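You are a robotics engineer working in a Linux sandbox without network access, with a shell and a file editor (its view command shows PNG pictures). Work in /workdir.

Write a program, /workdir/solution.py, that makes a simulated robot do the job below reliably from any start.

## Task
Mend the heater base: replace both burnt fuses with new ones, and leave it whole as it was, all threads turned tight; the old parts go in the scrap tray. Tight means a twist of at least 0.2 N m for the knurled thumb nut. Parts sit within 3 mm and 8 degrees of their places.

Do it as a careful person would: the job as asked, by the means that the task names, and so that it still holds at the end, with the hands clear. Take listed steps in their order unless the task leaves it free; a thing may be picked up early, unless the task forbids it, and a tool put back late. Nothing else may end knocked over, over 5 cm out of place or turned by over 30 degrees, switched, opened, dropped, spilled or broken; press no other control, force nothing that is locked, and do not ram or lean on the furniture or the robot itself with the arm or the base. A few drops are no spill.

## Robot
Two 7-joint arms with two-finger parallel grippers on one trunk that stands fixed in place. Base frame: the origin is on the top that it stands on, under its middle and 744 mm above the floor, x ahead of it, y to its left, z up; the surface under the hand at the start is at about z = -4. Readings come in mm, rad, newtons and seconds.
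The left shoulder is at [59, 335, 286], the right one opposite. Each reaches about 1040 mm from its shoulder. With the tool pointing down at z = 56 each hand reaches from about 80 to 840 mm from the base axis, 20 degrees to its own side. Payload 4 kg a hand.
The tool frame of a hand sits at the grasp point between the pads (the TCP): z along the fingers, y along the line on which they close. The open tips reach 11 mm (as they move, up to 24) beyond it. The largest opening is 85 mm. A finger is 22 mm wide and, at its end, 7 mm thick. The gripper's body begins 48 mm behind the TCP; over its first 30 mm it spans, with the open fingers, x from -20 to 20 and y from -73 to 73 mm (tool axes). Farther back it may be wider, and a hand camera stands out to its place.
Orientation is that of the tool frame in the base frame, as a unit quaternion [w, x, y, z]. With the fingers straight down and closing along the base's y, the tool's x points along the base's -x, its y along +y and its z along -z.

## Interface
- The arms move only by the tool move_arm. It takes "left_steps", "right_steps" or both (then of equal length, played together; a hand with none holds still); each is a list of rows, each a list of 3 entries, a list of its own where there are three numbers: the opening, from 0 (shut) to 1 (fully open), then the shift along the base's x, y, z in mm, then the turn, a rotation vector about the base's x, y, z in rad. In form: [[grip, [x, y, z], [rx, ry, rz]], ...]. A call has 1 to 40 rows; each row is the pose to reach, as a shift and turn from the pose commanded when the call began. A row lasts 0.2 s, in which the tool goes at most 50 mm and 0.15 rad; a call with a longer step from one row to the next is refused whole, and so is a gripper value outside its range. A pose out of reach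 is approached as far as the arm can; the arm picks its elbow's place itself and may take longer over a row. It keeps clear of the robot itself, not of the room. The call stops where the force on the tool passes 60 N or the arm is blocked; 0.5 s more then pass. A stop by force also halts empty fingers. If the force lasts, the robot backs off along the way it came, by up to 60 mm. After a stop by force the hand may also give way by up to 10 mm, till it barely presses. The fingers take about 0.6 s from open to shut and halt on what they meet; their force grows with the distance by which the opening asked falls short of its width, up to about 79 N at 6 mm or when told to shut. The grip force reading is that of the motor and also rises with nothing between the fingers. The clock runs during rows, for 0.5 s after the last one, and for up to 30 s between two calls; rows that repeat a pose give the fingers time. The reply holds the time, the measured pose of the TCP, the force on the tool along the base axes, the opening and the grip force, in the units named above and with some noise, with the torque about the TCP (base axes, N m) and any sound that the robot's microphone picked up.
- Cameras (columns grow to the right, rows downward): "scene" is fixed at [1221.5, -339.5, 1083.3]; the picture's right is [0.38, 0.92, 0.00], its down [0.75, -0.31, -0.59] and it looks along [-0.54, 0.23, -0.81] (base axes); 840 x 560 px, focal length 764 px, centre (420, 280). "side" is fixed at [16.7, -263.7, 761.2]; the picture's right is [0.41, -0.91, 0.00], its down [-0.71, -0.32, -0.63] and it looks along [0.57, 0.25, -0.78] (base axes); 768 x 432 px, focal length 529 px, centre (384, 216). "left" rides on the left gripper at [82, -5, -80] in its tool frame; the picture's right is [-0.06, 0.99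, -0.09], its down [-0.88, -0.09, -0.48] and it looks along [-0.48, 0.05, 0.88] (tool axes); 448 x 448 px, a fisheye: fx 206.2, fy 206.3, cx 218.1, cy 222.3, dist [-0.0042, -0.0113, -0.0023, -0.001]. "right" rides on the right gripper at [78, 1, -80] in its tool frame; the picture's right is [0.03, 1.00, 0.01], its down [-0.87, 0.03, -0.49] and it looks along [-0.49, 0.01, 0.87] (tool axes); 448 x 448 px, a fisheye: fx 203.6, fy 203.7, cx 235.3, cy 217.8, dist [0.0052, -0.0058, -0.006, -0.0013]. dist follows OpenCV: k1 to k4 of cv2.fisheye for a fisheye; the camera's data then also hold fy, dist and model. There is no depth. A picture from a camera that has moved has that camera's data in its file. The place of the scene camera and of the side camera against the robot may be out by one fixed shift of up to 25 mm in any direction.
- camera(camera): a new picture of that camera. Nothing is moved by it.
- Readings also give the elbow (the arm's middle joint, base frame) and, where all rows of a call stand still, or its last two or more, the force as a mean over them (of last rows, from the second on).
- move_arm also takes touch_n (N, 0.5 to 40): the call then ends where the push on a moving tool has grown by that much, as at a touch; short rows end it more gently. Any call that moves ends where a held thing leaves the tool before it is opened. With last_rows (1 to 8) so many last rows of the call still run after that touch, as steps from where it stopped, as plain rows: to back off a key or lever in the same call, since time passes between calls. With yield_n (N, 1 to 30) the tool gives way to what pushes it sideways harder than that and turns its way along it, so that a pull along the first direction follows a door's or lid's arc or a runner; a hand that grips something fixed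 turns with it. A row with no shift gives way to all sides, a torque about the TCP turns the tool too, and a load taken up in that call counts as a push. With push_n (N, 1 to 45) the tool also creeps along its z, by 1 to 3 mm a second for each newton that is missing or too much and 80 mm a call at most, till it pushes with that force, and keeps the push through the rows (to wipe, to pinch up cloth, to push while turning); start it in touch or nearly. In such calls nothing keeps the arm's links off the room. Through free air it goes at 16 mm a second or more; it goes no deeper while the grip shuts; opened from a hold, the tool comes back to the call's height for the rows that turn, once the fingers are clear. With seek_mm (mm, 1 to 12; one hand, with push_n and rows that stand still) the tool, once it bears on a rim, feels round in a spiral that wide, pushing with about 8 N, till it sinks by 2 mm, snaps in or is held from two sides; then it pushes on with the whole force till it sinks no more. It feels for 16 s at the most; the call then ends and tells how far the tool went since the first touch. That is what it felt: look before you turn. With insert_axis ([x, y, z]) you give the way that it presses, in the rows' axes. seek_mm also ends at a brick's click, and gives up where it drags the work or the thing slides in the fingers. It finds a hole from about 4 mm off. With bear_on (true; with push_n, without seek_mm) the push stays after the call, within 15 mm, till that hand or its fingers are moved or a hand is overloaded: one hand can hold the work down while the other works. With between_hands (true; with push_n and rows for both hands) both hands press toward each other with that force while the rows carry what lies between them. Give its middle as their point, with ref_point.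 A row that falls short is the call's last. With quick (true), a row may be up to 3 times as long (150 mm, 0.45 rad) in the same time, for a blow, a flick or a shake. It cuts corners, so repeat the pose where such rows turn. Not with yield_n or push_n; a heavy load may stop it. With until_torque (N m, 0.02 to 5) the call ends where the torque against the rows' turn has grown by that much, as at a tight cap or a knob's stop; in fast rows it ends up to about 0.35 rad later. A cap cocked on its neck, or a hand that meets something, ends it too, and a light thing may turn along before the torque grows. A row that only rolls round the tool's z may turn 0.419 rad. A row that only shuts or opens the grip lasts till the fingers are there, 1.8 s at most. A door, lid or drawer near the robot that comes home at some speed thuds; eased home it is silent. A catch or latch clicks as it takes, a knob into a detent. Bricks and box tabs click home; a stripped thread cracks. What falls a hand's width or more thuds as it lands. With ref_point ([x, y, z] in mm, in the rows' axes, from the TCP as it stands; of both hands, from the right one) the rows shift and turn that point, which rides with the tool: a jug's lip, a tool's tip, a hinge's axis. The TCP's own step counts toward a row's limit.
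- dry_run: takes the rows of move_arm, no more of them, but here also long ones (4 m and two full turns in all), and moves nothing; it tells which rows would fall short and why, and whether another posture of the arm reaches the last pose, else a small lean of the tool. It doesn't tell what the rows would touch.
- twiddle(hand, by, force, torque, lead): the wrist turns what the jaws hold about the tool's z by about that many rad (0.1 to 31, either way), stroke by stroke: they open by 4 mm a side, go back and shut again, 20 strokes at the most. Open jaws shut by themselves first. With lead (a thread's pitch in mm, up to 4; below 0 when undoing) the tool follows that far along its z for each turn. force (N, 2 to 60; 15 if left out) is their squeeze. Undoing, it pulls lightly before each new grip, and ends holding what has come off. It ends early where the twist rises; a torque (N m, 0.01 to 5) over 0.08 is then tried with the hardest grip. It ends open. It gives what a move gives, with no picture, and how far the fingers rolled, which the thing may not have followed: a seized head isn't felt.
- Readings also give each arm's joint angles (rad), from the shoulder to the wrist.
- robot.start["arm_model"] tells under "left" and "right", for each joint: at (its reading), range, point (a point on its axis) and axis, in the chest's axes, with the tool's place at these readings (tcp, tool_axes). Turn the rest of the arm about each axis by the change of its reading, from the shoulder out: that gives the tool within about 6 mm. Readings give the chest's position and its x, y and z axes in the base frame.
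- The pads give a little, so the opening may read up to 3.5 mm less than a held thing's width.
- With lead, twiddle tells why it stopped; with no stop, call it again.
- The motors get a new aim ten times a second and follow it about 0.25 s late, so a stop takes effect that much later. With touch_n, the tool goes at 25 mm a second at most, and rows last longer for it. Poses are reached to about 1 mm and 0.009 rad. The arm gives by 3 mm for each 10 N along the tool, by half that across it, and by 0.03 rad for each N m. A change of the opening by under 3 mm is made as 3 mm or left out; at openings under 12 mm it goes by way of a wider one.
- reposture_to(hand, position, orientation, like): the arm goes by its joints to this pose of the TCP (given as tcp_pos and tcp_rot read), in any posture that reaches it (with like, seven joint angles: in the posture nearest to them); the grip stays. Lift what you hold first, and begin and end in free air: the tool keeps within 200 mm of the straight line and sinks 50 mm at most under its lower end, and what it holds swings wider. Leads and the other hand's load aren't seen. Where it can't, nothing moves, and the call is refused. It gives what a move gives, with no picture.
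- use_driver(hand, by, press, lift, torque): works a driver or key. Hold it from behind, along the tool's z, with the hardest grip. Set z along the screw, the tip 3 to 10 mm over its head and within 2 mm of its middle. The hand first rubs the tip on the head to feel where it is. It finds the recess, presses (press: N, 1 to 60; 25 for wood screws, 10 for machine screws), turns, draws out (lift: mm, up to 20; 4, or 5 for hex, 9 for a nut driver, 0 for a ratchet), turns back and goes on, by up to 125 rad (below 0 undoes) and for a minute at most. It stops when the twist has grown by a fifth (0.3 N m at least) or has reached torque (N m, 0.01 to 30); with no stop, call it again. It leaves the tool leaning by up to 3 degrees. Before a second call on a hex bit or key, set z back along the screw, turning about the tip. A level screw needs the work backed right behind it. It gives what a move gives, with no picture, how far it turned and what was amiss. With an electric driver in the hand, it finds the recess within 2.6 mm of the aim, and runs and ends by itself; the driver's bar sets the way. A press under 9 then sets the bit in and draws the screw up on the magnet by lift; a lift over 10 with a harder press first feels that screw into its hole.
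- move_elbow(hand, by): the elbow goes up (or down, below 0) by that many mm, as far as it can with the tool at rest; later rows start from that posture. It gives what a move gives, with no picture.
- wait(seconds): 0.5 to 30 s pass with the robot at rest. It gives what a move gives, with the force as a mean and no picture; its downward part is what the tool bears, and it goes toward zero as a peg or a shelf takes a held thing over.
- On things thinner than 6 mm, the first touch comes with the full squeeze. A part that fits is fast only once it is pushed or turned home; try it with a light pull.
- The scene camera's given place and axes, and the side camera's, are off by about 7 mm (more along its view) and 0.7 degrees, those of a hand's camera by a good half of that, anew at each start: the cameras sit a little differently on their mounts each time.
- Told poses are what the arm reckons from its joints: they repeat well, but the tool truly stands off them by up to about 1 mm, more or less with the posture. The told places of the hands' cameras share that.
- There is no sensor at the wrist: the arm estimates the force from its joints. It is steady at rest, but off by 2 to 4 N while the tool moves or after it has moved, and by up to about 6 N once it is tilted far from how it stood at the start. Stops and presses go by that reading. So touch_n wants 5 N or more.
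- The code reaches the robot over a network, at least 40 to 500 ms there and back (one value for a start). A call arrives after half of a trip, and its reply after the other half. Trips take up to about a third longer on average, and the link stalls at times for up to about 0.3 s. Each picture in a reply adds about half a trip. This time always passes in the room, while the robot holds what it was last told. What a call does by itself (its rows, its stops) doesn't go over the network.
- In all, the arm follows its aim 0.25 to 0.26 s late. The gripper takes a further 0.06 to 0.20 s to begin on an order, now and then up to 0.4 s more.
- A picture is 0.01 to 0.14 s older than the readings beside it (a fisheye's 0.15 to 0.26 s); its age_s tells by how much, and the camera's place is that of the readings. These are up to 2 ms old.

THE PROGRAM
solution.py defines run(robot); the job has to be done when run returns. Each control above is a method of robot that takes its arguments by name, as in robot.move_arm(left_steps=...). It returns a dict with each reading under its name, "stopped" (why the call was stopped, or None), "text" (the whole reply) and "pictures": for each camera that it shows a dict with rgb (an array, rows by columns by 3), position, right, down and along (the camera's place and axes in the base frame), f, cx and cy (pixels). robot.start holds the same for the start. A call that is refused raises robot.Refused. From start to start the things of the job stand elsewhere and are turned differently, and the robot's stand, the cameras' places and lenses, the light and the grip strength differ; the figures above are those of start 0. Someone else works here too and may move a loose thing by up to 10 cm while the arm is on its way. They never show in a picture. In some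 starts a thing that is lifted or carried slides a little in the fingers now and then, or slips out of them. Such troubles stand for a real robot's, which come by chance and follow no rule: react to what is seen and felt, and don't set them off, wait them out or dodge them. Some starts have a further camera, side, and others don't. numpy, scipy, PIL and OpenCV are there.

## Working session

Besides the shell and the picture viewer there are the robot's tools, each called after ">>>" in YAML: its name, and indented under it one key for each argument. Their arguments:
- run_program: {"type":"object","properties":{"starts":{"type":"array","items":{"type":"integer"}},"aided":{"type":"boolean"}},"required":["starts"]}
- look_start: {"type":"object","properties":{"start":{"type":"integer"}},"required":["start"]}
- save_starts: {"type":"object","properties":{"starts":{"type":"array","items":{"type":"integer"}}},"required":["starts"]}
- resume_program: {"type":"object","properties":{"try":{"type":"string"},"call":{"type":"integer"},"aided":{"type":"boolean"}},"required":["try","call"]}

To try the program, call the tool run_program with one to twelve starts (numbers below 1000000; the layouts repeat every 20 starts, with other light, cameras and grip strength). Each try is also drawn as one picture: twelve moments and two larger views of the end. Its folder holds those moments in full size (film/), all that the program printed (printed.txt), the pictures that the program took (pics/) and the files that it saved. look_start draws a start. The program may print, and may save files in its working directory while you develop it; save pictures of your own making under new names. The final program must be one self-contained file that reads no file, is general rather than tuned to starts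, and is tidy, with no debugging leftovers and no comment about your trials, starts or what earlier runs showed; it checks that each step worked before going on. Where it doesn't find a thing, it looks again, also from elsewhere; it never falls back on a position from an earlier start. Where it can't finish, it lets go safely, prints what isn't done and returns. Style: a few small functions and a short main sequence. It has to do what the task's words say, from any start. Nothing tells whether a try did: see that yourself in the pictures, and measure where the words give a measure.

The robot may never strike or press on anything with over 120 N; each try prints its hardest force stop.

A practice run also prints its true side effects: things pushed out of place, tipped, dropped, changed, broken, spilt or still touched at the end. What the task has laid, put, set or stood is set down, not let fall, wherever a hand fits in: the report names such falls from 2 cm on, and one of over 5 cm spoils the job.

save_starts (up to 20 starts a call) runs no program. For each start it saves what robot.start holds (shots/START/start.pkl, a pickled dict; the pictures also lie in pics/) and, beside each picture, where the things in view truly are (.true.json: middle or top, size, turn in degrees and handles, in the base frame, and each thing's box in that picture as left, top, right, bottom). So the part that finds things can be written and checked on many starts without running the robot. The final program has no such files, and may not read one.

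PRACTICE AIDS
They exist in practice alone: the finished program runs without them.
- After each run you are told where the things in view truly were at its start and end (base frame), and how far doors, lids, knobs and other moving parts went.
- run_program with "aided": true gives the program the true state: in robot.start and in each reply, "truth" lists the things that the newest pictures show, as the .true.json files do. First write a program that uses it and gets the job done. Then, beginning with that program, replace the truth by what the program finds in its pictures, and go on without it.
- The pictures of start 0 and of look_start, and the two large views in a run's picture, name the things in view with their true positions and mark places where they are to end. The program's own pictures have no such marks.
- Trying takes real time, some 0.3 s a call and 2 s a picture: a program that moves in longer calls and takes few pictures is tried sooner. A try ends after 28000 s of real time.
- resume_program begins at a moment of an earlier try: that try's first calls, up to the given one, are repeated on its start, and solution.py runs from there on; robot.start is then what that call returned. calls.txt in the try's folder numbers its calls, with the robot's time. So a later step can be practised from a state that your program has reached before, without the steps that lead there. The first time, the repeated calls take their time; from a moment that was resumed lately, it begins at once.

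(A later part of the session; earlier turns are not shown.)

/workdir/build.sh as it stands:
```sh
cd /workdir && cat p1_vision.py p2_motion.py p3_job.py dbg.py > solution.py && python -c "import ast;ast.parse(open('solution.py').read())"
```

```bash
cd /workdir && cat p2_motion.py dbg.py
```

```text
# ---------------------------------------------------------------- the arms

FULL_OPENING = 85.0
FINGER_TIP = 23.8
CLEAR_HEIGHT = 350.0
HOVER = 55.0
TOUCH = 7.0
JOINT_LOW = np.array([-2.8, -2.0, -2.8, 0.3, -2.8, -1.95, -2.75])
JOINT_HIGH = np.array([2.8, 2.0, 2.8, 2.45, 2.8, 1.95, 2.75])
# Balls round the half-shut hand, its cameras and the wrist: x, y, z in the tool frame, and radius.
HAND_BALLS = np.array(
    [[x, y, z, 4] for x in (-8, 8) for y in (-22, 22) for z in (20, 2)]
    + [[0, y * k, z, r] for k in (-1, 1) for y, z, r in ((30, -25, 18), (45, -62, 26))]
    + [[0, 0, -100, 50], [84, 0, -86, 28], [-50, 0, -110, 28], [55, -25, -150, 34], [55, 25, -150, 34],
       [0, 0, -170, 50], [0, 0, -240, 55]], float)
# Boxes round the heater's tub, its middle and the blocks of its fixture.
HEATER_BOXES = [((-146, -81), (76, 81, 42)), ((-35, -45), (35, 45, 74)),
                ((-97, -96), (27, 96, 26)), ((-161, -27), (91, 27, 26))]


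def downward(yaw, pitch=0.0):
    """Tool axes (columns) with the fingers down and the camera looking towards yaw."""
    return turn(yaw * UP) @ np.diag([-1.0, 1, -1]) @ turn([0, pitch, 0])


def heading(tool):
    return np.arctan2(-tool[0, 1], tool[1, 1])


def fingertip(opening):
    """How far the fingertips, which move on an arc, reach beyond the TCP."""
    return np.sqrt(57 ** 2 - (min(opening, FULL_OPENING) / 2 - 6) ** 2) - 32.8


def box_distance(points, low, high):
    beyond = np.maximum(low - points, points - high)
    return np.linalg.norm(np.maximum(beyond, 0), axis=-1) + np.minimum(beyond.max(-1), 0)


class Room:
    """What is known of the bench, and how near an arm comes to it."""

    def __init__(self, robot, parts):
        self.robot, self.parts = robot, parts
        self.arms = [Arm(robot, side, self) for side in HANDS]
        self.heater = self.leaflet = self.tray = self.fitter = None
        self.views = []

    def other(self, arm):
        return self.arms[arm is self.arms[0]]

    def on_bench(self, place):
        return replace(place, foot=np.r_[place.foot[:2], self.heater.foot[2]], scale=self.heater.scale)

    def seat(self, part):
        return self.heater.at(part.seat)

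    def in_tray(self, place):
        return bool(place) and (abs(self.tray.local(place.foot)[:2]) < [44, 58]).all()

    def fixed_views(self):
        return [View(name, self.robot.camera(camera=name)["pictures"][name])
                for name in self.robot.start["pictures"] if name not in HANDS]

    def tall_distance(self, points):
        """From points to the nearest tall thing, less a margin for how well its place is known."""
        x, y, z = np.moveaxis(points, -1, 0)
        board, in_heater = self.leaflet.local(points), self.heater.local(points)
        face = (LEAFLET_LEAN * board[..., 2] - board[..., 1]) / np.hypot(1, LEAFLET_LEAN)
        stand = box_distance(board, [-LEAFLET_HALF, 0, -99], [LEAFLET_HALF, LEAFLET_DEPTH, LEAFLET_HEIGHT])
        back_edge = max(LEAFLET_DEPTH + 25, *(self.leaflet.local(arm.shoulder)[1] + 70 for arm in self.arms))
        return np.min([np.maximum(face, stand) - 15, np.maximum(back_edge - board[..., 1], 450 - z),
                       *(box_distance(in_heater, [*low, -99], high) for low, high in HEATER_BOXES),
                       np.hypot(x, y) - np.where(z < 160, 70, 45),
                       *(np.maximum(np.hypot(x - arm.shoulder[0], y - arm.shoulder[1]) - 60, z - 340)
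                         for arm in self.arms)], 0)

    def tray_distance(self, points):
        return abs(box_distance(self.tray.local(points)[..., :2], [-52, -66], [52, 66]))

    def distance(self, points):
        return np.min([self.tall_distance(points), np.maximum(self.tray_distance(points) - 8, points[..., 2] - 33),
                       box_distance(self.heater.local(points), [-161, -96, -99], [91, 96, 14])], 0)

    def relief(self, points):
        """How high that stands which is under the points: seated parts, the heater, its fixture or the tray."""
        local = self.heater.local(points)[..., :2]
        x, y = local[..., 0], abs(local[..., 1])
        tub = box_distance(local, [-110, -45], [39, 45]) - 35
        tube = abs(np.where(x > -17, np.hypot(x, y) - 49, y - np.maximum(51 + 0.31 * x, 28))) < 7
        posts = (np.hypot(abs(x + 36) - 88, y - 56) < 7) | (np.hypot(x + 122, y - 28) < 11)
        bracket, plate = (abs(x) < 14) & (y < 40), (abs(x + 35) < 126) & (y < 96)
        thermostat = np.hypot(x - 29, y) < 8
        blocks = (tub < 15) & ((abs(x + 35) < 61) | (y < 26))
        levels = [((abs(local - part.seat[:2]) < part.size[:2] / 2 + 1).all(-1), part.seat[2] + part.size[2])
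                  for part in self.parts if part.seated]
        levels += [((abs(tub + 2) < 3) | posts, 40), (bracket, 38), (tube & (tub < 0), 32), (thermostat, 30),
                   (tub < 0, 16), (blocks | (self.tray_distance(points) < 5), 24), (plate, 12)]
        return self.heater.foot[2] + self.heater.scale * np.select(*zip(*levels))

    def clearance(self, arm, joints, other_joints=()):
        """For each posture of the arm, how far it keeps from the bench, its things and the other arm's postures."""
        centres, radii = arm.balls(joints)
        distance = np.minimum(self.distance(centres), centres[..., 2] - self.heater.foot[2])
        for posture in other_joints:
            others, other_radii = self.other(arm).balls(posture[None])
            apart = np.linalg.norm(centres[:, :, None] - others[0], axis=-1) - other_radii
            distance = np.minimum(distance, apart.min(-1) - 15)
        return (distance - radii).min(-1)


class Arm:
    """One arm with its hand and camera."""

    def __init__(self, robot, side, room):
        self.robot, self.side, self.room, self.reply = robot, side, room, robot.start
        self.model = {key: np.array(value, float) for key, value in robot.start["arm_model"][side].items()}
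        self.chest = np.array(robot.start["chest position"])
        self.shoulder = self.chest + self.model["point"][1]
        self.opening, self.load, self.mount = FULL_OPENING, None, np.zeros(6)

    def reading(self, name):
        return np.array(self.reply[f"{self.side}_{name}"], float)

    position = property(lambda self: self.reading("tcp_pos"))
    tool = property(lambda self: Rotation.from_quat(np.roll(self.reading("tcp_rot"), -1)).as_matrix())
    joints = property(lambda self: self.reading("joint angles"))
    width = property(lambda self: float(self.reading("grip_width")))
    squeezing = property(lambda self: self.width > max(self.opening + 1.2, 7) and self.reading("finger_force") > 2)

    def call(self, control, **arguments):
        """Work a control; tell whether it ended at the touch or torque that was asked for."""
        try:
            self.reply = getattr(self.robot, control)(**arguments)
        except self.robot.Refused as refusal:
            raise NoWay(f"{control} was refused: {refusal}") from None
        stopped = self.reply["stopped"]
        if self.load and not self.holds():
            self.load.lose(self.room.on_bench(Place(self.position)))
            self.load = None
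            raise Trouble("it slipped out of the fingers")
        if stopped and "asked" not in stopped:
            raise Trouble(stopped)
        return bool(stopped)

    def holds(self):
        """Whether something is between the fingers. A slack reading counts only if a second one agrees."""
        if not self.squeezing:
            self.reply = self.robot.wait(seconds=0.5)
        return self.squeezing

    def look(self):
        view = View(self.side, self.robot.camera(camera=self.side)["pictures"][self.side], self.mount)
        self.room.views = [view, *self.room.views[:9]]
        return view

    def chain(self, joints):
        """Joint points, joint axes, TCP and tool axes for rows of joint angles."""
        frame, shift = np.tile(np.eye(3), (len(joints), 1, 1)), np.tile(self.chest, (len(joints), 1))
        points, axes = [], []
        for k in range(7):
            points.append(frame @ self.model["point"][k] + shift)
            axes.append(frame @ self.model["axis"][k])
            step = turn(axes[k] * (joints[:, k:k + 1] - self.model["at"][k]))
            frame, shift = step @ frame, points[k] + np.einsum("nij,nj->ni", step, shift - points[k])
        return (np.stack(points, 1), np.stack(axes, 1), frame @ self.model["tcp"] + shift,
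                frame @ self.model["tool_axes"].T)

    def balls(self, joints):
        points, _, tcp, tool = self.chain(joints)
        shoulder, elbow, wrist = points[:, 1:2], points[:, 3:4], points[:, 5:6]
        links = [shoulder + (elbow - shoulder) * np.c_[[0.5, 0.67, 0.84]],
                 elbow + (wrist - elbow) * np.c_[np.linspace(0, 1, 5)]]
        hand = tcp[:, None] + HAND_BALLS[:, :3] @ tool.transpose(0, 2, 1)
        return np.concatenate([hand, *links], 1), np.r_[HAND_BALLS[:, 3], [55] * 8]

    def solve(self, positions, tools, seed=None):
        """Elbow-up joint angles (or with the seed's elbow) for poses, and which poses are in easy reach."""
        positions = np.atleast_2d(positions)
        joints = np.tile([0, 0.7, 0, 1.4, 0, 1.04, 0] if seed is None else seed, (len(positions), 1))
        if seed is None:
            joints[:, 0] = self.bearing(positions) * np.sign(self.model["axis"][0, 2])
        for _ in range(30):
            points, axes, tcp, tool = self.chain(joints)
            error = np.c_[(positions - tcp) / 400, Rotation.from_matrix(tools @ tool.transpose(0, 2, 1)).as_rotvec()]
            slopes = np.concatenate([np.cross(axes, tcp[:, None] - points) / 400, axes], 2)
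            slopes[:, 2] = 0
            step = np.linalg.solve(slopes @ slopes.transpose(0, 2, 1) + 1e-3 * np.eye(7), slopes @ error[..., None])
            joints += np.clip(step[..., 0], -0.4, 0.4)
            joints[:, 3] = np.maximum(joints[:, 3], 0.1)
        joints = wrapped(joints)
        return joints, (abs(error).max(1) < 1e-3) & ((joints > JOINT_LOW) & (joints < JOINT_HIGH)).all(1)

    def bearing(self, positions):
        away = positions - self.shoulder
        return np.arctan2(away[..., 1], away[..., 0])

    def ring(self, bearings, radii, heights):
        """Positions round the shoulder."""
        bearing, radius, height = grid(bearings, radii, heights).T
        return np.c_[self.shoulder[:2] + radius[:, None] * np.c_[np.cos(bearing), np.sin(bearing)], height]

    def easy_tools(self, positions):
        """Downward tool axes at positions with the wrist in the middle of its range."""
        return turn(self.bearing(positions)[..., None] * UP) @ downward(np.pi)

    def elbow_room(self, positions):
        return self.room.clearance(self, self.solve(positions, self.easy_tools(positions))[0])

    def route(self, goal):
        """Postures that lead to the goal: straight where that is clear, else higher up or by the nearest detour."""
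        ends, other = np.array([self.joints, goal]), [self.room.other(self).joints]
        _, _, tcps, tools = self.chain(ends)
        raised = [self.solve(np.maximum(tcps, [-np.inf, -np.inf, height]), tools) for height in (130, 180, 260)]
        spots = self.ring(np.linspace(-1.6, 1.6, 17), [280, 380, 480, 580, 660], [150, 250, CLEAR_HEIGHT])
        detours, reachable = self.solve(spots, self.easy_tools(spots))
        detours[:, 6] = ends[:, 6].mean()
        detours = detours[reachable & (self.room.clearance(self, detours, other) > 15), None]
        detours = detours[np.argsort(np.linalg.norm(detours - ends, axis=2).sum(1))]
        at_start, at_goal = self.room.clearance(self, ends, other)
        needed = min(15, at_start - 4, max(at_goal, -10) - 4)
        lifts = [joints for joints, reached in raised if reached.all()]
        lifted_detours = [[first, *detour, last] for first, last in lifts[-1:] for detour in detours]
        for between in [[], *lifts, *detours, *lifted_detours]:
            corners = [ends[0], *between, ends[1]]
            path = np.linspace(corners[:-1], corners[1:], 30).reshape(-1, 7)
            if self.room.clearance(self, path, other).min() >= needed:
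                return corners
        return None

    def travel(self, position, tool):
        """Go through free air to a pose."""
        goals, reachable = self.solve(position, tool)
        corners, hops = reachable[0] and self.route(goals[0]), []
        if not corners:
            raise NoWay("the arm finds no clear way")
        for start, end in zip(corners, corners[1:]):
            points, _, tcps, _ = self.chain(np.array([start, end]))
            length = max(np.linalg.norm(last - first) for first, last in (tcps, points[:, 5]))
            hops.extend(np.linspace(start, end, int(length / 180) + 2)[1:])
        _, _, tcps, tools = self.chain(np.array(hops))
        tcps[-1], tools[-1] = position, tool
        for hop in zip(tcps, tools, hops):
            self.reposture(*hop)

    def follow(self, positions, tools, **options):
        """Move through poses. With touch_n or until_torque, tell whether that ended the move."""
        for first in range(0, len(positions), 20):
            poses = list(zip(positions, tools))[first:first + 20]
            rows = [[self.opening / FULL_OPENING, (position - self.position).tolist(),
                     Rotation.from_matrix(tool @ self.tool.T).as_rotvec().tolist()] for position, tool in poses]
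            if self.call("move_arm", **{f"{self.side}_steps": rows}, **options):
                return True
            if np.linalg.norm(self.position - poses[-1][0]) > 8:
                raise Trouble("the arm fell short of a pose")
        return False

    def shift(self, position, tool=None, step=25.0, **options):
        """Go in a straight line."""
        swing = Rotation.from_matrix((self.tool if tool is None else tool) @ self.tool.T)
        count = int(max(np.linalg.norm(position - self.position) / step, swing.magnitude() / 0.13)) + 1
        share = np.arange(1, count + 1)[:, None] / count
        return self.follow(self.position + share * (position - self.position),
                           turn(share * swing.as_rotvec()) @ self.tool, **options)

    def screw(self, angle, **options):
        """Turn about the vertical, rising or sinking a little more than a thread does."""
        return self.shift(self.position + 0.3 * angle * UP, turn(angle * UP) @ self.tool, **options)

    def grip(self, opening):
        if abs(opening - self.opening) > 0.5:
            self.opening = min(float(opening), FULL_OPENING)
            self.follow([self.position] * 2, [self.tool] * 2)

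    def reposture(self, position, tool, joints):
        self.call("reposture_to", hand=self.side, position=position.tolist(), like=joints.tolist(),
                  orientation=np.roll(Rotation.from_matrix(tool).as_quat(), 1).tolist())

    def straighten(self):
        """Bring the elbow up and the hand above everything on the bench."""
        position, tool, joints = self.position, self.tool, self.joints
        rise = max(CLEAR_HEIGHT - position[2], 0) * UP
        seed = joints.copy()
        for share in (1 / 3, 2 / 3, 1):
            seed[2] = (1 - share) * joints[2]
            seed = self.solve(position + share * rise, tool, seed)[0][0]
            goal = np.r_[seed[:6], (1 - 0.25 * share) * joints[6]]
            self.reposture(position + share * rise, downward(heading(self.chain(goal[None])[3][0])), goal)

    def give_way(self, postures):
        """Fold the arm up and swing it outwards if the other arm's postures come near it."""
        spots = self.ring(np.sign(self.shoulder[1]) * np.linspace(1.1, -1.1, 23), [260, 400], CLEAR_HEIGHT)
        offset = heading(self.tool) - self.bearing(self.position)
        offset = np.pi + np.clip(wrapped(offset - np.pi), -2, 2)
        tools = np.array([downward(bearing + offset) for bearing in self.bearing(spots)])
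        goals, reachable = self.solve(spots, tools)
        now, *parked = np.minimum(self.room.clearance(self, np.vstack([self.joints, goals]), postures), 40)
        for k in np.argsort(np.negative(parked), kind="stable"):
            if parked[k] > now + 10 and reachable[k] and self.route(goals[k]):
                return self.travel(spots[k], tools[k])

    def approach(self, position, tool):
        """Travel to a pose once the other arm has made room."""
        self.room.other(self).give_way(np.linspace(self.joints, self.solve(position, tool)[0][0], 8))
        self.travel(position, tool)

    def lower(self, position, tool, lead_in, beyond=0.0):
        """Go down to a pose in stages, each of which corrects the last; tell whether a touch ended that."""
        return any(self.shift(position + height * UP, tool, step, touch_n=TOUCH)
                   for height, step in ((lead_in + 14, 5), (lead_in + 4, 5), (-beyond, 2.5)))

    def rise(self, slowly, height):
        """Go straight up, slowly at first."""
        heights = np.r_[np.arange(5, slowly, 5), np.linspace(slowly, height, int(abs(height - slowly) / 25) + 2)]
        self.follow(self.position + heights[:, None] * UP, [self.tool] * len(heights))

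    def release(self):
        self.load = None
        self.grip(self.width + 11)
        self.rise(10, HOVER)

    def look_round(self, position):
        """Three views of what lies under the position, with the camera on a different side each time."""
        easy = self.easy_tools(position)
        for swing in np.copysign(2.0, wrapped(heading(self.tool) - heading(easy))) * np.array([1, 0, -1]):
            self.approach(position, turn(swing * UP) @ easy)
            yield self.look()


# ---- DEBUG
import builtins
DROP, DROPS, SEED = 0.5, 1, 2
_LOG = open('log.txt', 'w')
def log(*a): builtins.print(*a, file=_LOG, flush=True)
def print(*a): log('>>>', *a); builtins.print('#%d' % SPY.n, *a)
class Spy:
    def __init__(s, robot): s.r = robot; s.start = robot.start; s.Refused = robot.Refused; s.n = 0; s.truth = robot.start.get('truth'); s.rng = np.random.default_rng(SEED + int(robot.start['pictures']['scene']['rgb'][::9, ::9].sum())); s.drops = []
    def drop(s, arm, kw):
        d = np.array(kw['position']) - arm.position; L = np.linalg.norm(d) + 1e-6; n = max(1, int(s.rng.uniform(0, min(L, 60)) / 15))
        rows = [[(arm.opening if k <= n else arm.width + 14) / 85, (d / L * min(15 * k, L)).tolist(), [0, 0, 0]] for k in range(1, n + 4)]
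        rows += [[arm.opening / 85, rows[-1][1], [0, 0, 0]]] * 3
        log('DROP', arm.load.name, arm.position + rows[n + 1][1])
        return s.r.move_arm(**{arm.side + '_steps': rows})
    def __getattr__(s, name):
        def call(**kw):
            import sys
            s.n += 1
            f = sys._getframe(1); who = []
            while f and f.f_code.co_name not in ('run', '_run'): who.append(f.f_code.co_name); f = f.f_back
            arm = sys._getframe(1).f_locals.get('self')
            try:
                if 'truth' in s.start and name == 'reposture_to' and getattr(arm, 'load', None) and s.rng.random() < DROP and s.drops.count(arm.load) < DROPS and 'fetch' not in who and 'roll_over' not in who:
                    s.drops.append(arm.load); r = s.drop(arm, kw)
                else: r = getattr(s.r, name)(**kw)
            except s.Refused as e:
                log('#%d %s REFUSED %s' % (s.n, name, e)); raise
            if name == 'camera':
                s.truth = r.get('truth'); log('#%d pic %s %s' % (s.n, kw['camera'], '<'.join(who[:4]))); return r
            k = kw.get('hand') or ('left' if 'left_steps' in kw else 'right')
            extra = [l for l in r['text'].split('\n') if not l.startswith(('left_', 'right_', 'chest', 't:')) and 'joints allow' not in l]
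            extra = ' | '.join(extra).replace('the force on the tool changed by as much as was asked; the commanded pose now lies on the row\'s line, as far along as the tool got', 'TOUCH')
            log('#%d %s %s t%.0f' % (s.n, k[0], '<'.join(who[:4]), r['t']), r[k + '_tcp_pos'], 'F', r[k + '_ft_force'], 'Mz', r[k + '_moment'][2], 'w', r[k + '_grip_width'], r[k + '_finger_force'], 'q3,7', r[k + '_joint angles'][2::4], extra)
            return r
        return call
_run = run
def run(robot):
    global SPY
    SPY = Spy(robot)
    try: _run(SPY)
    except Exception as e:
        import traceback; log(traceback.format_exc()); print('CRASH', repr(e))
np.set_printoptions(suppress=True, precision=2, linewidth=200)
Place.__repr__ = lambda s: '<%s %.1f %.3f>' % (s.foot, np.degrees(s.yaw), s.scale)
def truth(name, place):
    T = [t for t in (SPY.truth or []) if name in t['name'] and 'centre' in t]
    if not T: return ''
    t = min(T, key=lambda t: np.linalg.norm((t['centre'] - place.foot)[:2]))
    return 'ERR %s %.0f tilt %s' % ((place.foot - t['centre'])[:2], np.degrees(wrapped(place.yaw - np.radians(t['yaw']), np.pi)), t.get('tilt'))
def save(room):
    log('STATE', repr(dict(heater=(room.heater.foot.tolist(), float(room.heater.yaw), float(room.heater.scale)), side=room.fitter.side, mount=room.fitter.mount.tolist())))
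```

```bash
cd /workdir && sed -n 1,330p p3_job.py
```

```text
# ---------------------------------------------------------------- finding the small parts

PITCHES = (0.0, 0.2, -0.2, 0.35, -0.35, 0.5, 0.65)
ANY_YAW = np.arange(12) * np.pi / 6
MORE_THAN_WIRES = {"brass": 0.12, "blue": 0.3, "burnt": 0.47}


@dataclass(eq=False)
class Part:
    """A small part. It is gripped across its x, with the fingertips at tips over its foot."""
    name: str
    stuff: str
    outline: np.ndarray
    tips: float
    lead_in: float           # how far it slides into its seat
    seat: tuple
    seated: bool = True
    round: bool = False
    place: Place = None      # where it lies loose
    astray: bool = False     # it may lie anywhere in the heater
    fallen: bool = False     # it may have turned over
    toppled: bool = False    # it has turned over
    berth: Place = None      # where it was set to be rolled over
    missed: tuple = ()       # yaws at which the fingers missed it
    hold: np.ndarray = None  # while it is held: its foot in the tool frame
    twist: float = 0.0       # and its yaw against the tool's

    size = property(lambda self: self.outline.max(0) * [2, 2, 1])

    def grip_point(self, place):
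        return place.points(self.tips * UP) + FINGER_TIP * UP

    def fit(self, view, place, reaches):
        return align(view, [(self.outline, self.stuff)], place, reaches)

    def lose(self, place=None):
        self.place, self.seated, self.astray, self.fallen, self.toppled = place, False, True, True, False


def fuses(name, stuff, seated):
    return [Part(name, stuff, grid([-9, 9], [-12, 12], [0, 18]), 8.5, 6, (0, y, 32), seated) for y in (-24, 24)]


def across(yaw):
    """The yaws at which the fingers close along the x of a thing with that yaw."""
    return np.r_[yaw - np.pi / 2, yaw + np.pi / 2]


def best_tool(room, arms, point, yaws, pitches=(0.0,), least=-np.inf, drawback=lambda tool: 0):
    """The arm and tool axes that reach point(tool) most easily with at least that clearance, or None."""
    tools = np.array([downward(yaw, pitch) for pitch in pitches for yaw in yaws])
    drawbacks = 10 * abs(tools[:, 2, 0]) + [drawback(tool) for tool in tools]
    points, choices = np.array([point(tool) for tool in tools]), []
    for arm in arms:
        (low, low_reached), (high, high_reached) = (arm.solve(points + rise * UP, tools) for rise in (0, HOVER))
        below, above = room.clearance(arm, low), room.clearance(arm, high)
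        cost = (drawbacks + 0.3 * np.linalg.norm(high - arm.joints, axis=1) + 0.1 * high[:, 6] ** 2
                - 0.5 * np.minimum(above, 12) - 0.5 * np.clip(below, -10, 5) + 5 * (arm is not room.fitter))
        fit = low_reached & high_reached & (below > least) & (above > -10)
        choices += [(cost[k], arm, tools[k]) for k in np.flatnonzero(fit)]
    return min(choices, key=lambda choice: choice[0])[1:] if choices else None


def namesakes(room, part):
    """The other parts of the same colour whose places are known, with those places."""
    return [(other, room.seat(other) if other.seated else other.place) for other in room.parts
            if other is not part and other.stuff == part.stuff and (other.seated or other.place)]


def sightings(room, view, part):
    """Places on the bench or in the tray where the view shows something like the part, the likeliest first."""
    width, length, height = part.size * room.heater.scale
    found = [(round(around, 1), room.on_bench(patch)) for patch, area, around
             in patches(view, part.stuff, room.heater.foot[2] + height / 2, room.tall_distance)
             if around > 0.2 and 0.6 * height * length < area < (width + 1.6 * height) * (length + 0.4 * height)
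             and all(patch.distance(place) > 15 for _, place in namesakes(room, part))]
    return [place for _, place in sorted(found, key=lambda sighting: -sighting[0])]


def groove_up(view, place):
    """Whether the top of a new fuse shows its capsule, as a middle line that isn't blue."""
    lines = view.shows("blue", place.points(grid(np.arange(-7, 8), [-3, -1, 1, 3], 16))).reshape(15, 4).mean(1)
    log("groove", round(lines[5:10].min() / lines.max(), 2))
    return lines[5:10].min() < 0.5 * lines.max()


def examine(view, part, seen):
    """The exact place of a part that is seen from right above. Notes whether it has visibly toppled."""
    fits = [part.fit(view, replace(seen, yaw=seen.yaw + yaw), [6, 4, 3, 3]) for yaw in ANY_YAW[:6]]
    place, share = max(fits, key=lambda fit: fit[1])
    log("close", part.name, place, round(share, 2), truth(part.name, place), "patch", truth(part.name, seen))
    misshapen = part.stuff == "brass" and part.fallen and share < 0.55
    part.toppled = misshapen or part.stuff == "blue" and not groove_up(view, place)
    return seen if part.toppled else place


def close_look(room, part, guess):
    """The place of the part, if it lies near the guess. Where it doesn't show, look from another side."""
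    def stance(tool):
        return guess.foot + 65 * UP - 40 * tool[:, 0] * [1, 1, 0]

    yaws = ANY_YAW
    for _ in range(3):
        choice = best_tool(room, room.arms, stance, yaws, PITCHES, 0)
        if not choice:
            break
        arm, tool = choice
        arm.approach(stance(tool) + HOVER * UP, tool)
        view = arm.look()
        seen = min(sightings(room, view, part), key=guess.distance, default=None)
        if not seen or guess.distance(seen) > 150:
            yaws = heading(tool) + ANY_YAW[3:10]
        elif guess.distance(seen) < 30:
            return examine(view, part, seen)
        else:
            guess = seen
    return None


def looks(room):
    """Views of the bench: the latest ones, those of the fixed cameras, then new ones from all over."""
    yield from room.views[:4]
    yield from room.fixed_views()
    for arm in room.arms:
        spots = arm.ring(np.linspace(-1.0, 1.0, 4), [320, 560], 300)
        for spot in spots[arm.elbow_room(spots) > 12]:
            with suppress(Trouble):
                arm.approach(spot, arm.easy_tools(spot))
            yield arm.look()
        yield from room.fixed_views()


def rummage(room, part):
    """The place of the part if it has fallen into the heater: there views from all sides show its colour."""
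    cells = room.heater.points(grid(np.linspace(-142, 72, 86), np.linspace(-77, 77, 62), np.linspace(5, 80, 30)))
    views = room.fitter.look_round(room.heater.points([-35, 0, 200]))
    solid = np.min([view.shows(part.stuff, cells) for view in views], 0)
    for other, place in namesakes(room, part):
        solid *= (abs(place.local(cells)) > other.size / 2 + 2)[:, :2].any(1)
    density = ndimage.uniform_filter(solid.reshape(86, 62, 30), 7).ravel()
    log("rummage", density.max())
    if density.max() < MORE_THAN_WIRES[part.stuff]:
        return None
    near = np.linalg.norm(cells - cells[density.argmax()], axis=1) < part.size[1]
    lump = cloud_place(cells[near & (solid > 0.3) & (density > 0.4 * density.max())])
    place = replace(lump, scale=room.heater.scale).at(-part.size[2] / 2 * UP)
    log("rummage", part.name, place, room.heater.local(place.foot), truth(part.name, place))
    part.astray = True
    return place


def findings(room, part):
    """Seek a loose part, giving a place or None for each try: where it was last, then wherever its like shows."""
    if part.astray:
        yield rummage(room, part)
    part.astray, tried = False, []
    guesses = (guess for view in looks(room) for guess in sightings(room, view, part)[:2])
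    for guess in chain([part.place] if part.place else [], guesses):
        if all(guess.distance(other) > 30 for other in tried):
            tried.append(guess)
            with suppress(NoWay):
                yield close_look(room, part, guess)
    yield rummage(room, part)


def locate(room, part):
    """Find a loose part. If no camera shows it, it may be back in its seat, so that is tried next."""
    seat, place = room.seat(part), next(filter(None, findings(room, part)), None)
    part.seated = not place or (place.distance(seat) < 5 and place.foot[2] < seat.foot[2] + 10 and not part.missed)
    part.place = None if part.seated else place
    if part.seated:
        raise Trouble("it is back in its seat" if place else "it is not found")


# ---------------------------------------------------------------- taking and setting down

ROLL_PITCHES = (0.9, -0.5)


def free_spots(room, arms, near):
    """Bare pieces of bench at which all these arms work at ease, those near the given point first."""
    spots = FIELD + room.heater.foot[2] * UP
    bare = np.any([ndimage.minimum_filter(view.shows("bench", spots), 11) > 0.3
                   for view in room.views + room.fixed_views()], 0) & (spots[..., 0] > 60)
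    spots = spots[::3, ::3][bare[::3, ::3]]
    if not len(spots):
        raise Trouble("there is no room on the bench")
    lying = [np.linalg.norm(spots - part.place.foot, axis=1) - 40 for part in room.parts if part.place]
    strain = np.maximum(48 - np.min([room.distance(spots), *lying], 0), 0)
    for arm in arms:
        reach = np.linalg.norm((spots - arm.shoulder)[:, :2], axis=1)
        strain += np.maximum(abs(reach - 480) - 190, 0) + np.maximum(25 - arm.elbow_room(spots + 80 * UP), 0)
    return spots[np.argsort(np.linalg.norm(spots - near, axis=1) + 20 * strain)[:60]]


def set_down(arm, place, tool, go=Arm.approach):
    part, point = arm.load, place.foot - tool @ arm.load.hold
    go(arm, point + HOVER * UP, tool)
    if not arm.lower(point, tool, 2, beyond=25) or arm.position[2] > point[2] + 8 + part.size[1] / 2:
        raise Trouble("it did not come to rest")
    part.place = place
    arm.release()


def roller(room, berth):
    """An arm that has room to roll a part over at that place and heading, or None."""
    tools = np.array([downward(berth.yaw, pitch) for pitch in np.linspace(*ROLL_PITCHES, 5)] * 2)
    for arm in room.fitter, room.other(room.fitter):
        joints, reached = arm.solve(berth.foot + np.repeat([[30], [30 + HOVER]], 5, 0) * UP, tools)
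        if reached.all() and np.ptp(joints, axis=0).max() < 2.2 and room.clearance(arm, joints).min() > 3:
            return arm
    return None


def set_aside(room, part):
    """Set the held part on the bench where the fitter gets at it; in a berth if it may have turned over."""
    arm = next(arm for arm in room.arms if arm.load)
    spots = free_spots(room, {arm, room.fitter}, (arm.position + room.heater.foot) / 2)
    for berthed, spot in product((part.fallen or part.toppled, False), spots):
        yaws = [yaw for yaw in heading(arm.tool) + ANY_YAW
                if not berthed or roller(room, Place(spot, yaw + part.twist))]
        choice = yaws and best_tool(room, [arm], lambda tool: spot + 12 * UP - tool @ part.hold, yaws,
                                    [np.arcsin(arm.tool[2, 0])], 0)
        if choice:
            place = room.on_bench(Place(spot, heading(choice[1]) + part.twist))
            part.berth = place if berthed else None
            with suppress(NoWay):
                return set_down(arm, place, choice[1])
    raise Trouble("there is no place to set it down")


def grasp(arm, tool, part, place, point, width, play=2.5):
    """From over the point, go down, grip the part where it has that width (give or take the play), and lift it."""
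    arm.grip(width + 12)
    if arm.lower(point, tool, part.size[2] - part.tips):
        arm.shift(arm.position + (fingertip(width - 3) - fingertip(arm.opening) + 0.5) * UP)
    arm.grip(max(width - play - 2, 0))
    if not arm.holds() or abs(arm.width - width) > play:
        part.missed += (heading(tool),)
        if part.seated:
            part.lose()
        arm.release()
        raise Trouble("the fingers missed it")
    part.seated, part.astray, part.missed, part.place = False, False, (), None
    part.hold = (place.foot - arm.position) @ arm.tool * [1, 0, 1]
    part.twist = 0.0 if arm.width > (part.size[1] - 3) * place.scale else np.pi / 2
    arm.load = part
    arm.rise(part.lead_in + 4, HOVER)


def grasp_squarely(arm, tool, part, place):
    grasp(arm, tool, part, place, part.grip_point(place), part.size[0] * place.scale)
    part.fallen = False


def bite(room, part, tool):
    """How poorly the tool grips a part that lies anyhow, with the best point for the TCP and the width there.

    The fingertips stay above whatever else is between them, and should have nothing under them.
    """
    frame = Place(part.place.foot, heading(tool))
    x, y, z = (part.place.cloud @ turn(frame.yaw * UP)).T
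    width = max(np.ptp(y) - 3, part.size[0])
    jaws = grid(np.linspace(-13, 13, 14), np.linspace(-1, 1, 41) * (width / 2 + 26), 0)
    outward = abs(jaws[:, 1]) - width / 2 - 6
    tried = sum(4 * np.exp(-5 * wrapped(frame.yaw - yaw, np.pi) ** 2) for yaw in part.missed)
    bites = []
    for shift in (np.ptp(x) / 4 + 6) * np.linspace(-1, 1, 9):
        middle = frame.at([shift, (y.min() + y.max()) / 2, np.average(z, weights=np.exp(-abs(x - shift) / 4))])
        heights = np.maximum(room.relief(middle.points(jaws)) - middle.foot[2], 0)
        between = heights[(outward < 0) & (abs(jaws[:, 0]) < 10)].max()
        under = np.maximum(heights - 2 * np.maximum(outward - 8, 0), 0)
        tips = middle.foot + np.r_[9 * part.round * tool[:2, 2], between + 1.5 + 11 * abs(tool[2, 0])]
        bites.append((between + 3 * np.mean(under ** 2) ** 0.5 + abs(shift) / 4 + width / 6 + tried,
                      tips - fingertip(width - 3) * tool[:, 2], width))
    return min(bites, key=lambda bite: bite[0])


def fetch(room, part):
    """Bring a part that lies badly to a better spot, with either arm."""
    choice = best_tool(room, room.arms, lambda tool: bite(room, part, tool)[1],
                       part.place.yaw + np.arange(24) * np.pi / 12, PITCHES, -60 if part.astray else -14,
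                       lambda tool: bite(room, part, tool)[0])
    if not choice:
        raise Trouble("it can't be gripped where it lies")
    arm, tool = choice
    _, point, width = bite(room, part, tool)
    log("fetch", arm.side, point, "cost %.1f yaw %.0f pitch %.2f width %.0f" % (_, np.degrees(heading(tool) - room.heater.yaw), np.arcsin(tool[2, 0]), width), room.heater.local(point + 23 * tool[:, 2]))
    arm.approach(point + HOVER * UP, tool)
    grasp(arm, tool, part, part.place, point, width, 20)
    set_aside(room, part)


def roll_over(room, part):
    """Roll a part in its berth on to its next face. Held by its sides, it then lies crosswise to the berth."""
    berth, part.berth = part.berth, None
    arm, (tool, rolled) = roller(room, berth), (downward(berth.yaw, pitch) for pitch in ROLL_PITCHES)
    if not arm:
        raise Trouble("there is no room to roll it over")
    _, point, width = bite(room, part, tool)
    log("roll", arm.side, point, width)
    arm.approach(point + HOVER * UP, downward(berth.yaw))
    arm.shift(point + HOVER * UP, tool)
    grasp(arm, tool, part, part.place, point, width, 20)
    set_down(arm, berth, rolled, Arm.shift)
    part.berth = None if part.twist else berth
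    arm.shift(berth.foot + (30 + HOVER) * UP, downward(berth.yaw))


def rake(room, part):
    """Set the shut fingers on a part in a nook of the heater, and draw it to where the tube leaves most room."""
    def hindrance(tool):
        return room.relief(Place(top, heading(tool)).points(grid(range(-12, 13, 3), range(-8, 9, 2), 0))).mean()

    top = part.place.points(part.size[2] * UP) + FINGER_TIP * UP
    x, y, _ = room.heater.local(top)
    goal = room.heater.points([-50, 0, 0] if np.hypot(max(x, 0), y) < 45 else [-80, np.copysign(56, y), 0])
    choice = best_tool(room, room.arms, lambda tool: top, ANY_YAW, drawback=hindrance)
    if choice:
        arm, tool = choice
        arm.grip(0)
        arm.approach(top + HOVER * UP, tool)
        if arm.lower(top, tool, 10, beyond=12):
            arm.shift(arm.position - 1.5 * UP)
            arm.shift(np.r_[goal[:2], arm.position[2]], step=3, touch_n=1.5 * TOUCH)
        arm.rise(5, HOVER)
```

```bash
cd /workdir && sed -n 331,610p p3_job.py; sh build.sh; wc -l solution.py
```

```text
def feel_top(arm, tool, part, place):
    """Press the fingertips on the part, clear of stud and collar; tell by how much its top is too high."""
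    top = place.points([0, max(part.size[1] / 2 - 18, 0), part.size[2]]) + FINGER_TIP * UP
    arm.grip(21 * place.scale if part.round else 0)
    arm.approach(top + 45 * UP, tool)
    arm.lower(top, tool, 4, beyond=6)
    excess = arm.position[2] - top[2]
    log("feel", part.name, round(excess, 1))
    arm.rise(5, HOVER)
    return excess


def pick_up(arm, tool, part):
    """Go over a part that lies well, look once more, and lift it."""
    arm.grip(40)
    arm.approach(part.grip_point(part.place) + HOVER * UP, tool)
    place, share = part.fit(arm.look(), part.place, [8, 5, 3, 3])
    log("again", part.name, place, round(share, 2), truth(part.name, place))
    if share < 0.5:
        part.missed += (heading(tool),)
        raise Trouble("it is not seen where it lay")
    grasp_squarely(arm, tool if part.round else turn((place.yaw - part.place.yaw) * UP) @ tool, part, place)


def take(room, part):
    """Get a loose part into the fitter's hand, held as it goes into its seat."""
    if part.astray and part.missed and part.place:
        rake(room, part)
    for _ in range(10):
        locate(room, part)
        if not (part.astray or part.toppled or part.missed):
            yaws = ANY_YAW if part.round else across(part.place.yaw)
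            choice = best_tool(room, [room.fitter], lambda tool: part.grip_point(part.place), yaws, least=0)
            if choice and part.fallen and part.stuff == "brass":
                part.toppled = abs(feel_top(*choice, part, part.place)) > 3.5
            if choice and not part.toppled:
                return pick_up(*choice, part)
        berthed = part.berth and part.berth.distance(part.place) < 25
        (roll_over if part.toppled and berthed else fetch)(room, part)
    raise Trouble("it does not come to lie well")


def tray_shift(room):
    """Find the tray afresh, and tell how far it has moved."""
    before, (found, score) = room.tray, search([room.fitter.look()], TRAY)
    log("tray", found, score, truth("tray", found))
    if score > 0.3:
        room.tray = Place(room.on_bench(found).foot, before.yaw + wrapped(found.yaw - before.yaw, np.pi), found.scale)
    return before.distance(found)


def scrap(room, part):
    """Set the held part into its half of the tray."""
    arm, half, shift = room.fitter, [0, np.sign(part.seat[1]) * 25, 3.5], np.inf
    for _ in range(5):
        choice = best_tool(room, [arm], lambda tool: room.tray.points(half) - tool @ part.hold, ANY_YAW, PITCHES, -5)
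        if not choice:
            raise Trouble("the tray is out of reach")
        if shift < 10:
            break
        arm.approach(room.tray.points(half) - choice[1] @ part.hold + HOVER * UP, choice[1])
        shift = tray_shift(room)
    set_down(arm, room.tray.at(half), choice[1])
    tray_shift(room)
    if not room.in_tray(part.place):
        raise Trouble("it is not in the tray")


# ---------------------------------------------------------------- the seats

def hover_over_seat(room, point, yaws):
    """Bring the fitter's hand over point(tool), measure the heater's place from there, and give the tool axes."""
    arm, before = room.fitter, room.heater
    choice = best_tool(room, [arm], point, yaws)
    if not choice:
        raise Trouble("the heater is out of reach")
    arm.approach(point(choice[1]) + HOVER * UP, choice[1])
    place, share = align(arm.look(), HEATER_BODY, before, [5, 3, 3])
    log("heater", before.local(place.foot)[:2], round(share, 2))
    if share > 0.2:
        room.heater = place
    return turn((room.heater.yaw - before.yaw) * UP) @ choice[1]


def unseat(room, part):
    if part.round:
        return unscrew(room, part)
    room.fitter.grip(40)
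    tool = hover_over_seat(room, lambda tool: part.grip_point(room.seat(part)), across(room.heater.yaw))
    grasp_squarely(room.fitter, tool, part, room.seat(part))


def offer(room, part, yaws, allowance):
    """Lower the held part and push it till it rests on its seat, or at most by the allowance over it."""
    def point(tool):
        return room.seat(part).foot - tool @ part.hold

    arm, tool = room.fitter, hover_over_seat(room, point, yaws)
    arm.lower(point(tool), tool, part.lead_in, beyond=2)
    log("fit", part.name, (arm.position - point(tool)) @ turn(room.heater.yaw * UP))
    rests = arm.shift(arm.position - 12 * UP, step=2, touch_n=2 * TOUCH)
    log("fit", part.name, (arm.position - point(tool)) @ turn(room.heater.yaw * UP))
    if not rests or arm.position[2] > point(tool)[2] + allowance:
        raise Trouble("it did not go into its seat")
    part.seated, arm.load = True, None
    return tool


def insert(room, part):
    """Set the held part into its seat, and feel on its top that it is home."""
    tool = offer(room, part, across(room.heater.yaw), 4)
    room.fitter.release()
    if abs(feel_top(room.fitter, tool, part, room.seat(part))) > 2:
        part.lose()
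        raise Trouble("it does not sit right")


# ---------------------------------------------------------------- the thumb nut

NUT_OPENING = 40


def stroke(room, nut, way, **options):
    """Grip the nut anew and turn it by two rad, to undo it (way 1) or to do it up (-1); tell whether it resisted."""
    arm = room.fitter
    arm.grip(NUT_OPENING)
    arm.screw(wrapped(heading(arm.easy_tools(arm.position)) - heading(arm.tool)) - way)
    arm.grip(0)
    if arm.width < 15:
        nut.lose()
        arm.release()
        raise Trouble("it is not on its stud")
    return arm.screw(2 * way, **options)


def comes_off(room):
    """Lift the gripped nut a little, and see whether the heater stays behind. If not, go back."""
    arm = room.fitter
    arm.shift(arm.position + 7 * UP, step=2.5)
    view = arm.look()
    stayed, lifted = (align(view, HEATER_BODY, room.heater.at(height * UP), [3, 3])[1] for height in (0, 7))
    log("lift test", round(stayed, 2), round(lifted, 2))
    if stayed <= lifted:
        arm.shift(arm.position - 7 * UP, step=2.5)
    return stayed > lifted


def unscrew(room, nut):
    def point(tool):
        return nut.grip_point(room.seat(nut)) + 3 * UP

    arm = room.fitter
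    arm.grip(NUT_OPENING)
    tool = hover_over_seat(room, point, [heading(arm.easy_tools(room.heater.foot))])
    if arm.lower(point(tool), tool, nut.lead_in):
        raise Trouble("the fingers met it")
    for count in range(1, 49):
        at_end = stroke(room, nut, 1, until_torque=0.5 if count > 3 else 3)
        if (at_end or nut.fallen or count >= 24 and count % 6 == 0) and comes_off(room):
            nut.seated, nut.astray, nut.hold, arm.load = False, False, FINGER_TIP * UP, nut
            return arm.rise(nut.lead_in, 45)
    raise Trouble("it does not come off")


def tighten(arm):
    """Turn the nut on in small steps till the twist that it holds at rest is well over what is asked.

    The first three steps are made with open fingers, to learn what the wrist reads by itself.
    """
    twists = []
    for step in range(24):
        arm.grip(0 if step >= 3 else NUT_OPENING)
        arm.screw(-0.05)
        twists.append(arm.reading("moment")[2])
        if step >= 5 and np.mean(twists[-3:]) - np.mean(twists[:3]) > 0.38:
            break
    log("twists", np.array(twists))
    return np.mean(sorted(twists[3:])[-3:]) - np.mean(twists[:3]) > 0.28


def screw_on(room, nut):
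    """Set the nut on its stud, turn it tight, and feel on its top that it has gone all the way down."""
    arm = room.fitter
    tool = offer(room, nut, [heading(arm.easy_tools(room.heater.foot))], 10.5)
    arm.screw(-1)
    arm.grip(NUT_OPENING)
    arm.shift(np.r_[arm.position[:2], nut.grip_point(room.seat(nut))[2] + 2])
    tight = any(stroke(room, nut, -1, until_torque=0.5) and tighten(arm) for _ in range(30)) or tighten(arm)
    arm.release()
    if abs(feel_top(arm, tool, nut, room.seat(nut))) > 2.5:
        raise Trouble("it is not down on the clamp bar")
    if not tight:
        print("not sure: the fingers slip on the thumb nut before it is felt to be tight")


# ---------------------------------------------------------------- the job

def survey(room):
    """Find the large things and choose the arm that does the fitting."""
    def strain(arm):
        to_heater, to_tray = (np.linalg.norm((thing.foot - arm.shoulder)[:2]) for thing in (room.heater, room.tray))
        cramped = max(50 - arm.elbow_room(room.heater.foot + 150 * UP)[0], 0)
        return (to_heater - 490) ** 2 + 0.2 * (to_tray - 490) ** 2 + 10 * cramped ** 2

    views = [View(name, picture) for name, picture in room.robot.start["pictures"].items()]
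    for arm in room.arms:
        arm.straighten()
        views.append(arm.look())
    room.heater, room.tray = search(views, HEATER)[0], search(views, TRAY)[0]
    room.leaflet = search(views, LEAFLET, facing=room.heater.foot)[0]
    log(room.heater, room.tray, room.leaflet)
    room.fitter = min(room.arms, key=strain)


def measure(room):
    """Feel the bench's height, and calibrate the fitter's camera on the heater."""
    arm = room.fitter
    views = [view for height in (230, 125) for view in arm.look_round(room.heater.foot + height * UP)]
    room.leaflet = refine(views[:3], LEAFLET, room.leaflet)[0]
    spot = free_spots(room, [arm], room.heater.foot)[0] + FINGER_TIP * UP
    arm.grip(25)
    arm.approach(spot + (HOVER + 20) * UP, arm.easy_tools(spot))
    if not arm.lower(spot, arm.tool, 20, beyond=35):
        raise Trouble("the bench was not felt")
    room.heater.foot[2] = room.tray.foot[2] = arm.position[2] - FINGER_TIP
    arm.shift(arm.position + (HOVER + 20) * UP)
    room.heater, arm.mount = calibrate(views, refine(views[:3], HEATER, room.heater)[0])
    for view in views:
        view.mount = arm.mount
    log(room.heater, arm.mount, room.leaflet, truth("clamp", room.heater))


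def free_hands(room):
    """Let go of what is fixed, come up, and set down what is carried."""
    for arm in room.arms:
        if arm.squeezing and not arm.load:
            arm.release()
        if arm.position[2] < 115 and room.clearance(arm, arm.joints[None])[0] < 15:
            arm.rise(25, HOVER)
        if arm.load:
            set_aside(room, arm.load)


def move(room, part, put):
    """Take a part and put it. After any trouble, begin again from where the part is then."""
    for _ in range(15):
        try:
            free_hands(room)
            if put is scrap and part.missed and room.in_tray(part.place):
                return None
            (unseat if part.seated else take)(room, part)
            return put(room, part)
        except Trouble as trouble:
            print(f"{part.name}: {trouble}")
    raise Trouble(f"the {part.name} could not be moved")


def run(robot):
    nut = Part("thumb nut", "brass", np.r_[circle(12.8, 12), circle(12.8, 15)], 3, 15, (0, 0, 53), round=True)
    bar = Part("clamp bar", "brass", grid([-12.4, 12.4], [-37.7, 37.7], [9, 12]), 2.5, 24, (0, 0, 41))
    burnt, new = fuses("burnt fuse", "burnt", True), fuses("new fuse", "blue", False)
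    room = Room(robot, [nut, bar, *burnt, *new])
    steps = [(nut, set_aside), (bar, set_aside), *((fuse, scrap) for fuse in burnt),
             *((fuse, insert) for fuse in new), (bar, insert), (nut, screw_on)]
    try:
        survey(room)
        measure(room)
        while steps:
            move(room, *steps[0])
            del steps[0]
        room.fitter.rise(5, 60)
        room.fitter.look()
    except Trouble as trouble:
        print(f"stopped, as {trouble}; not done:", ", ".join(f"{put.__name__} {part.name}" for part, put in steps))
        with suppress(Trouble):
            free_hands(room)
1340 solution.py
```

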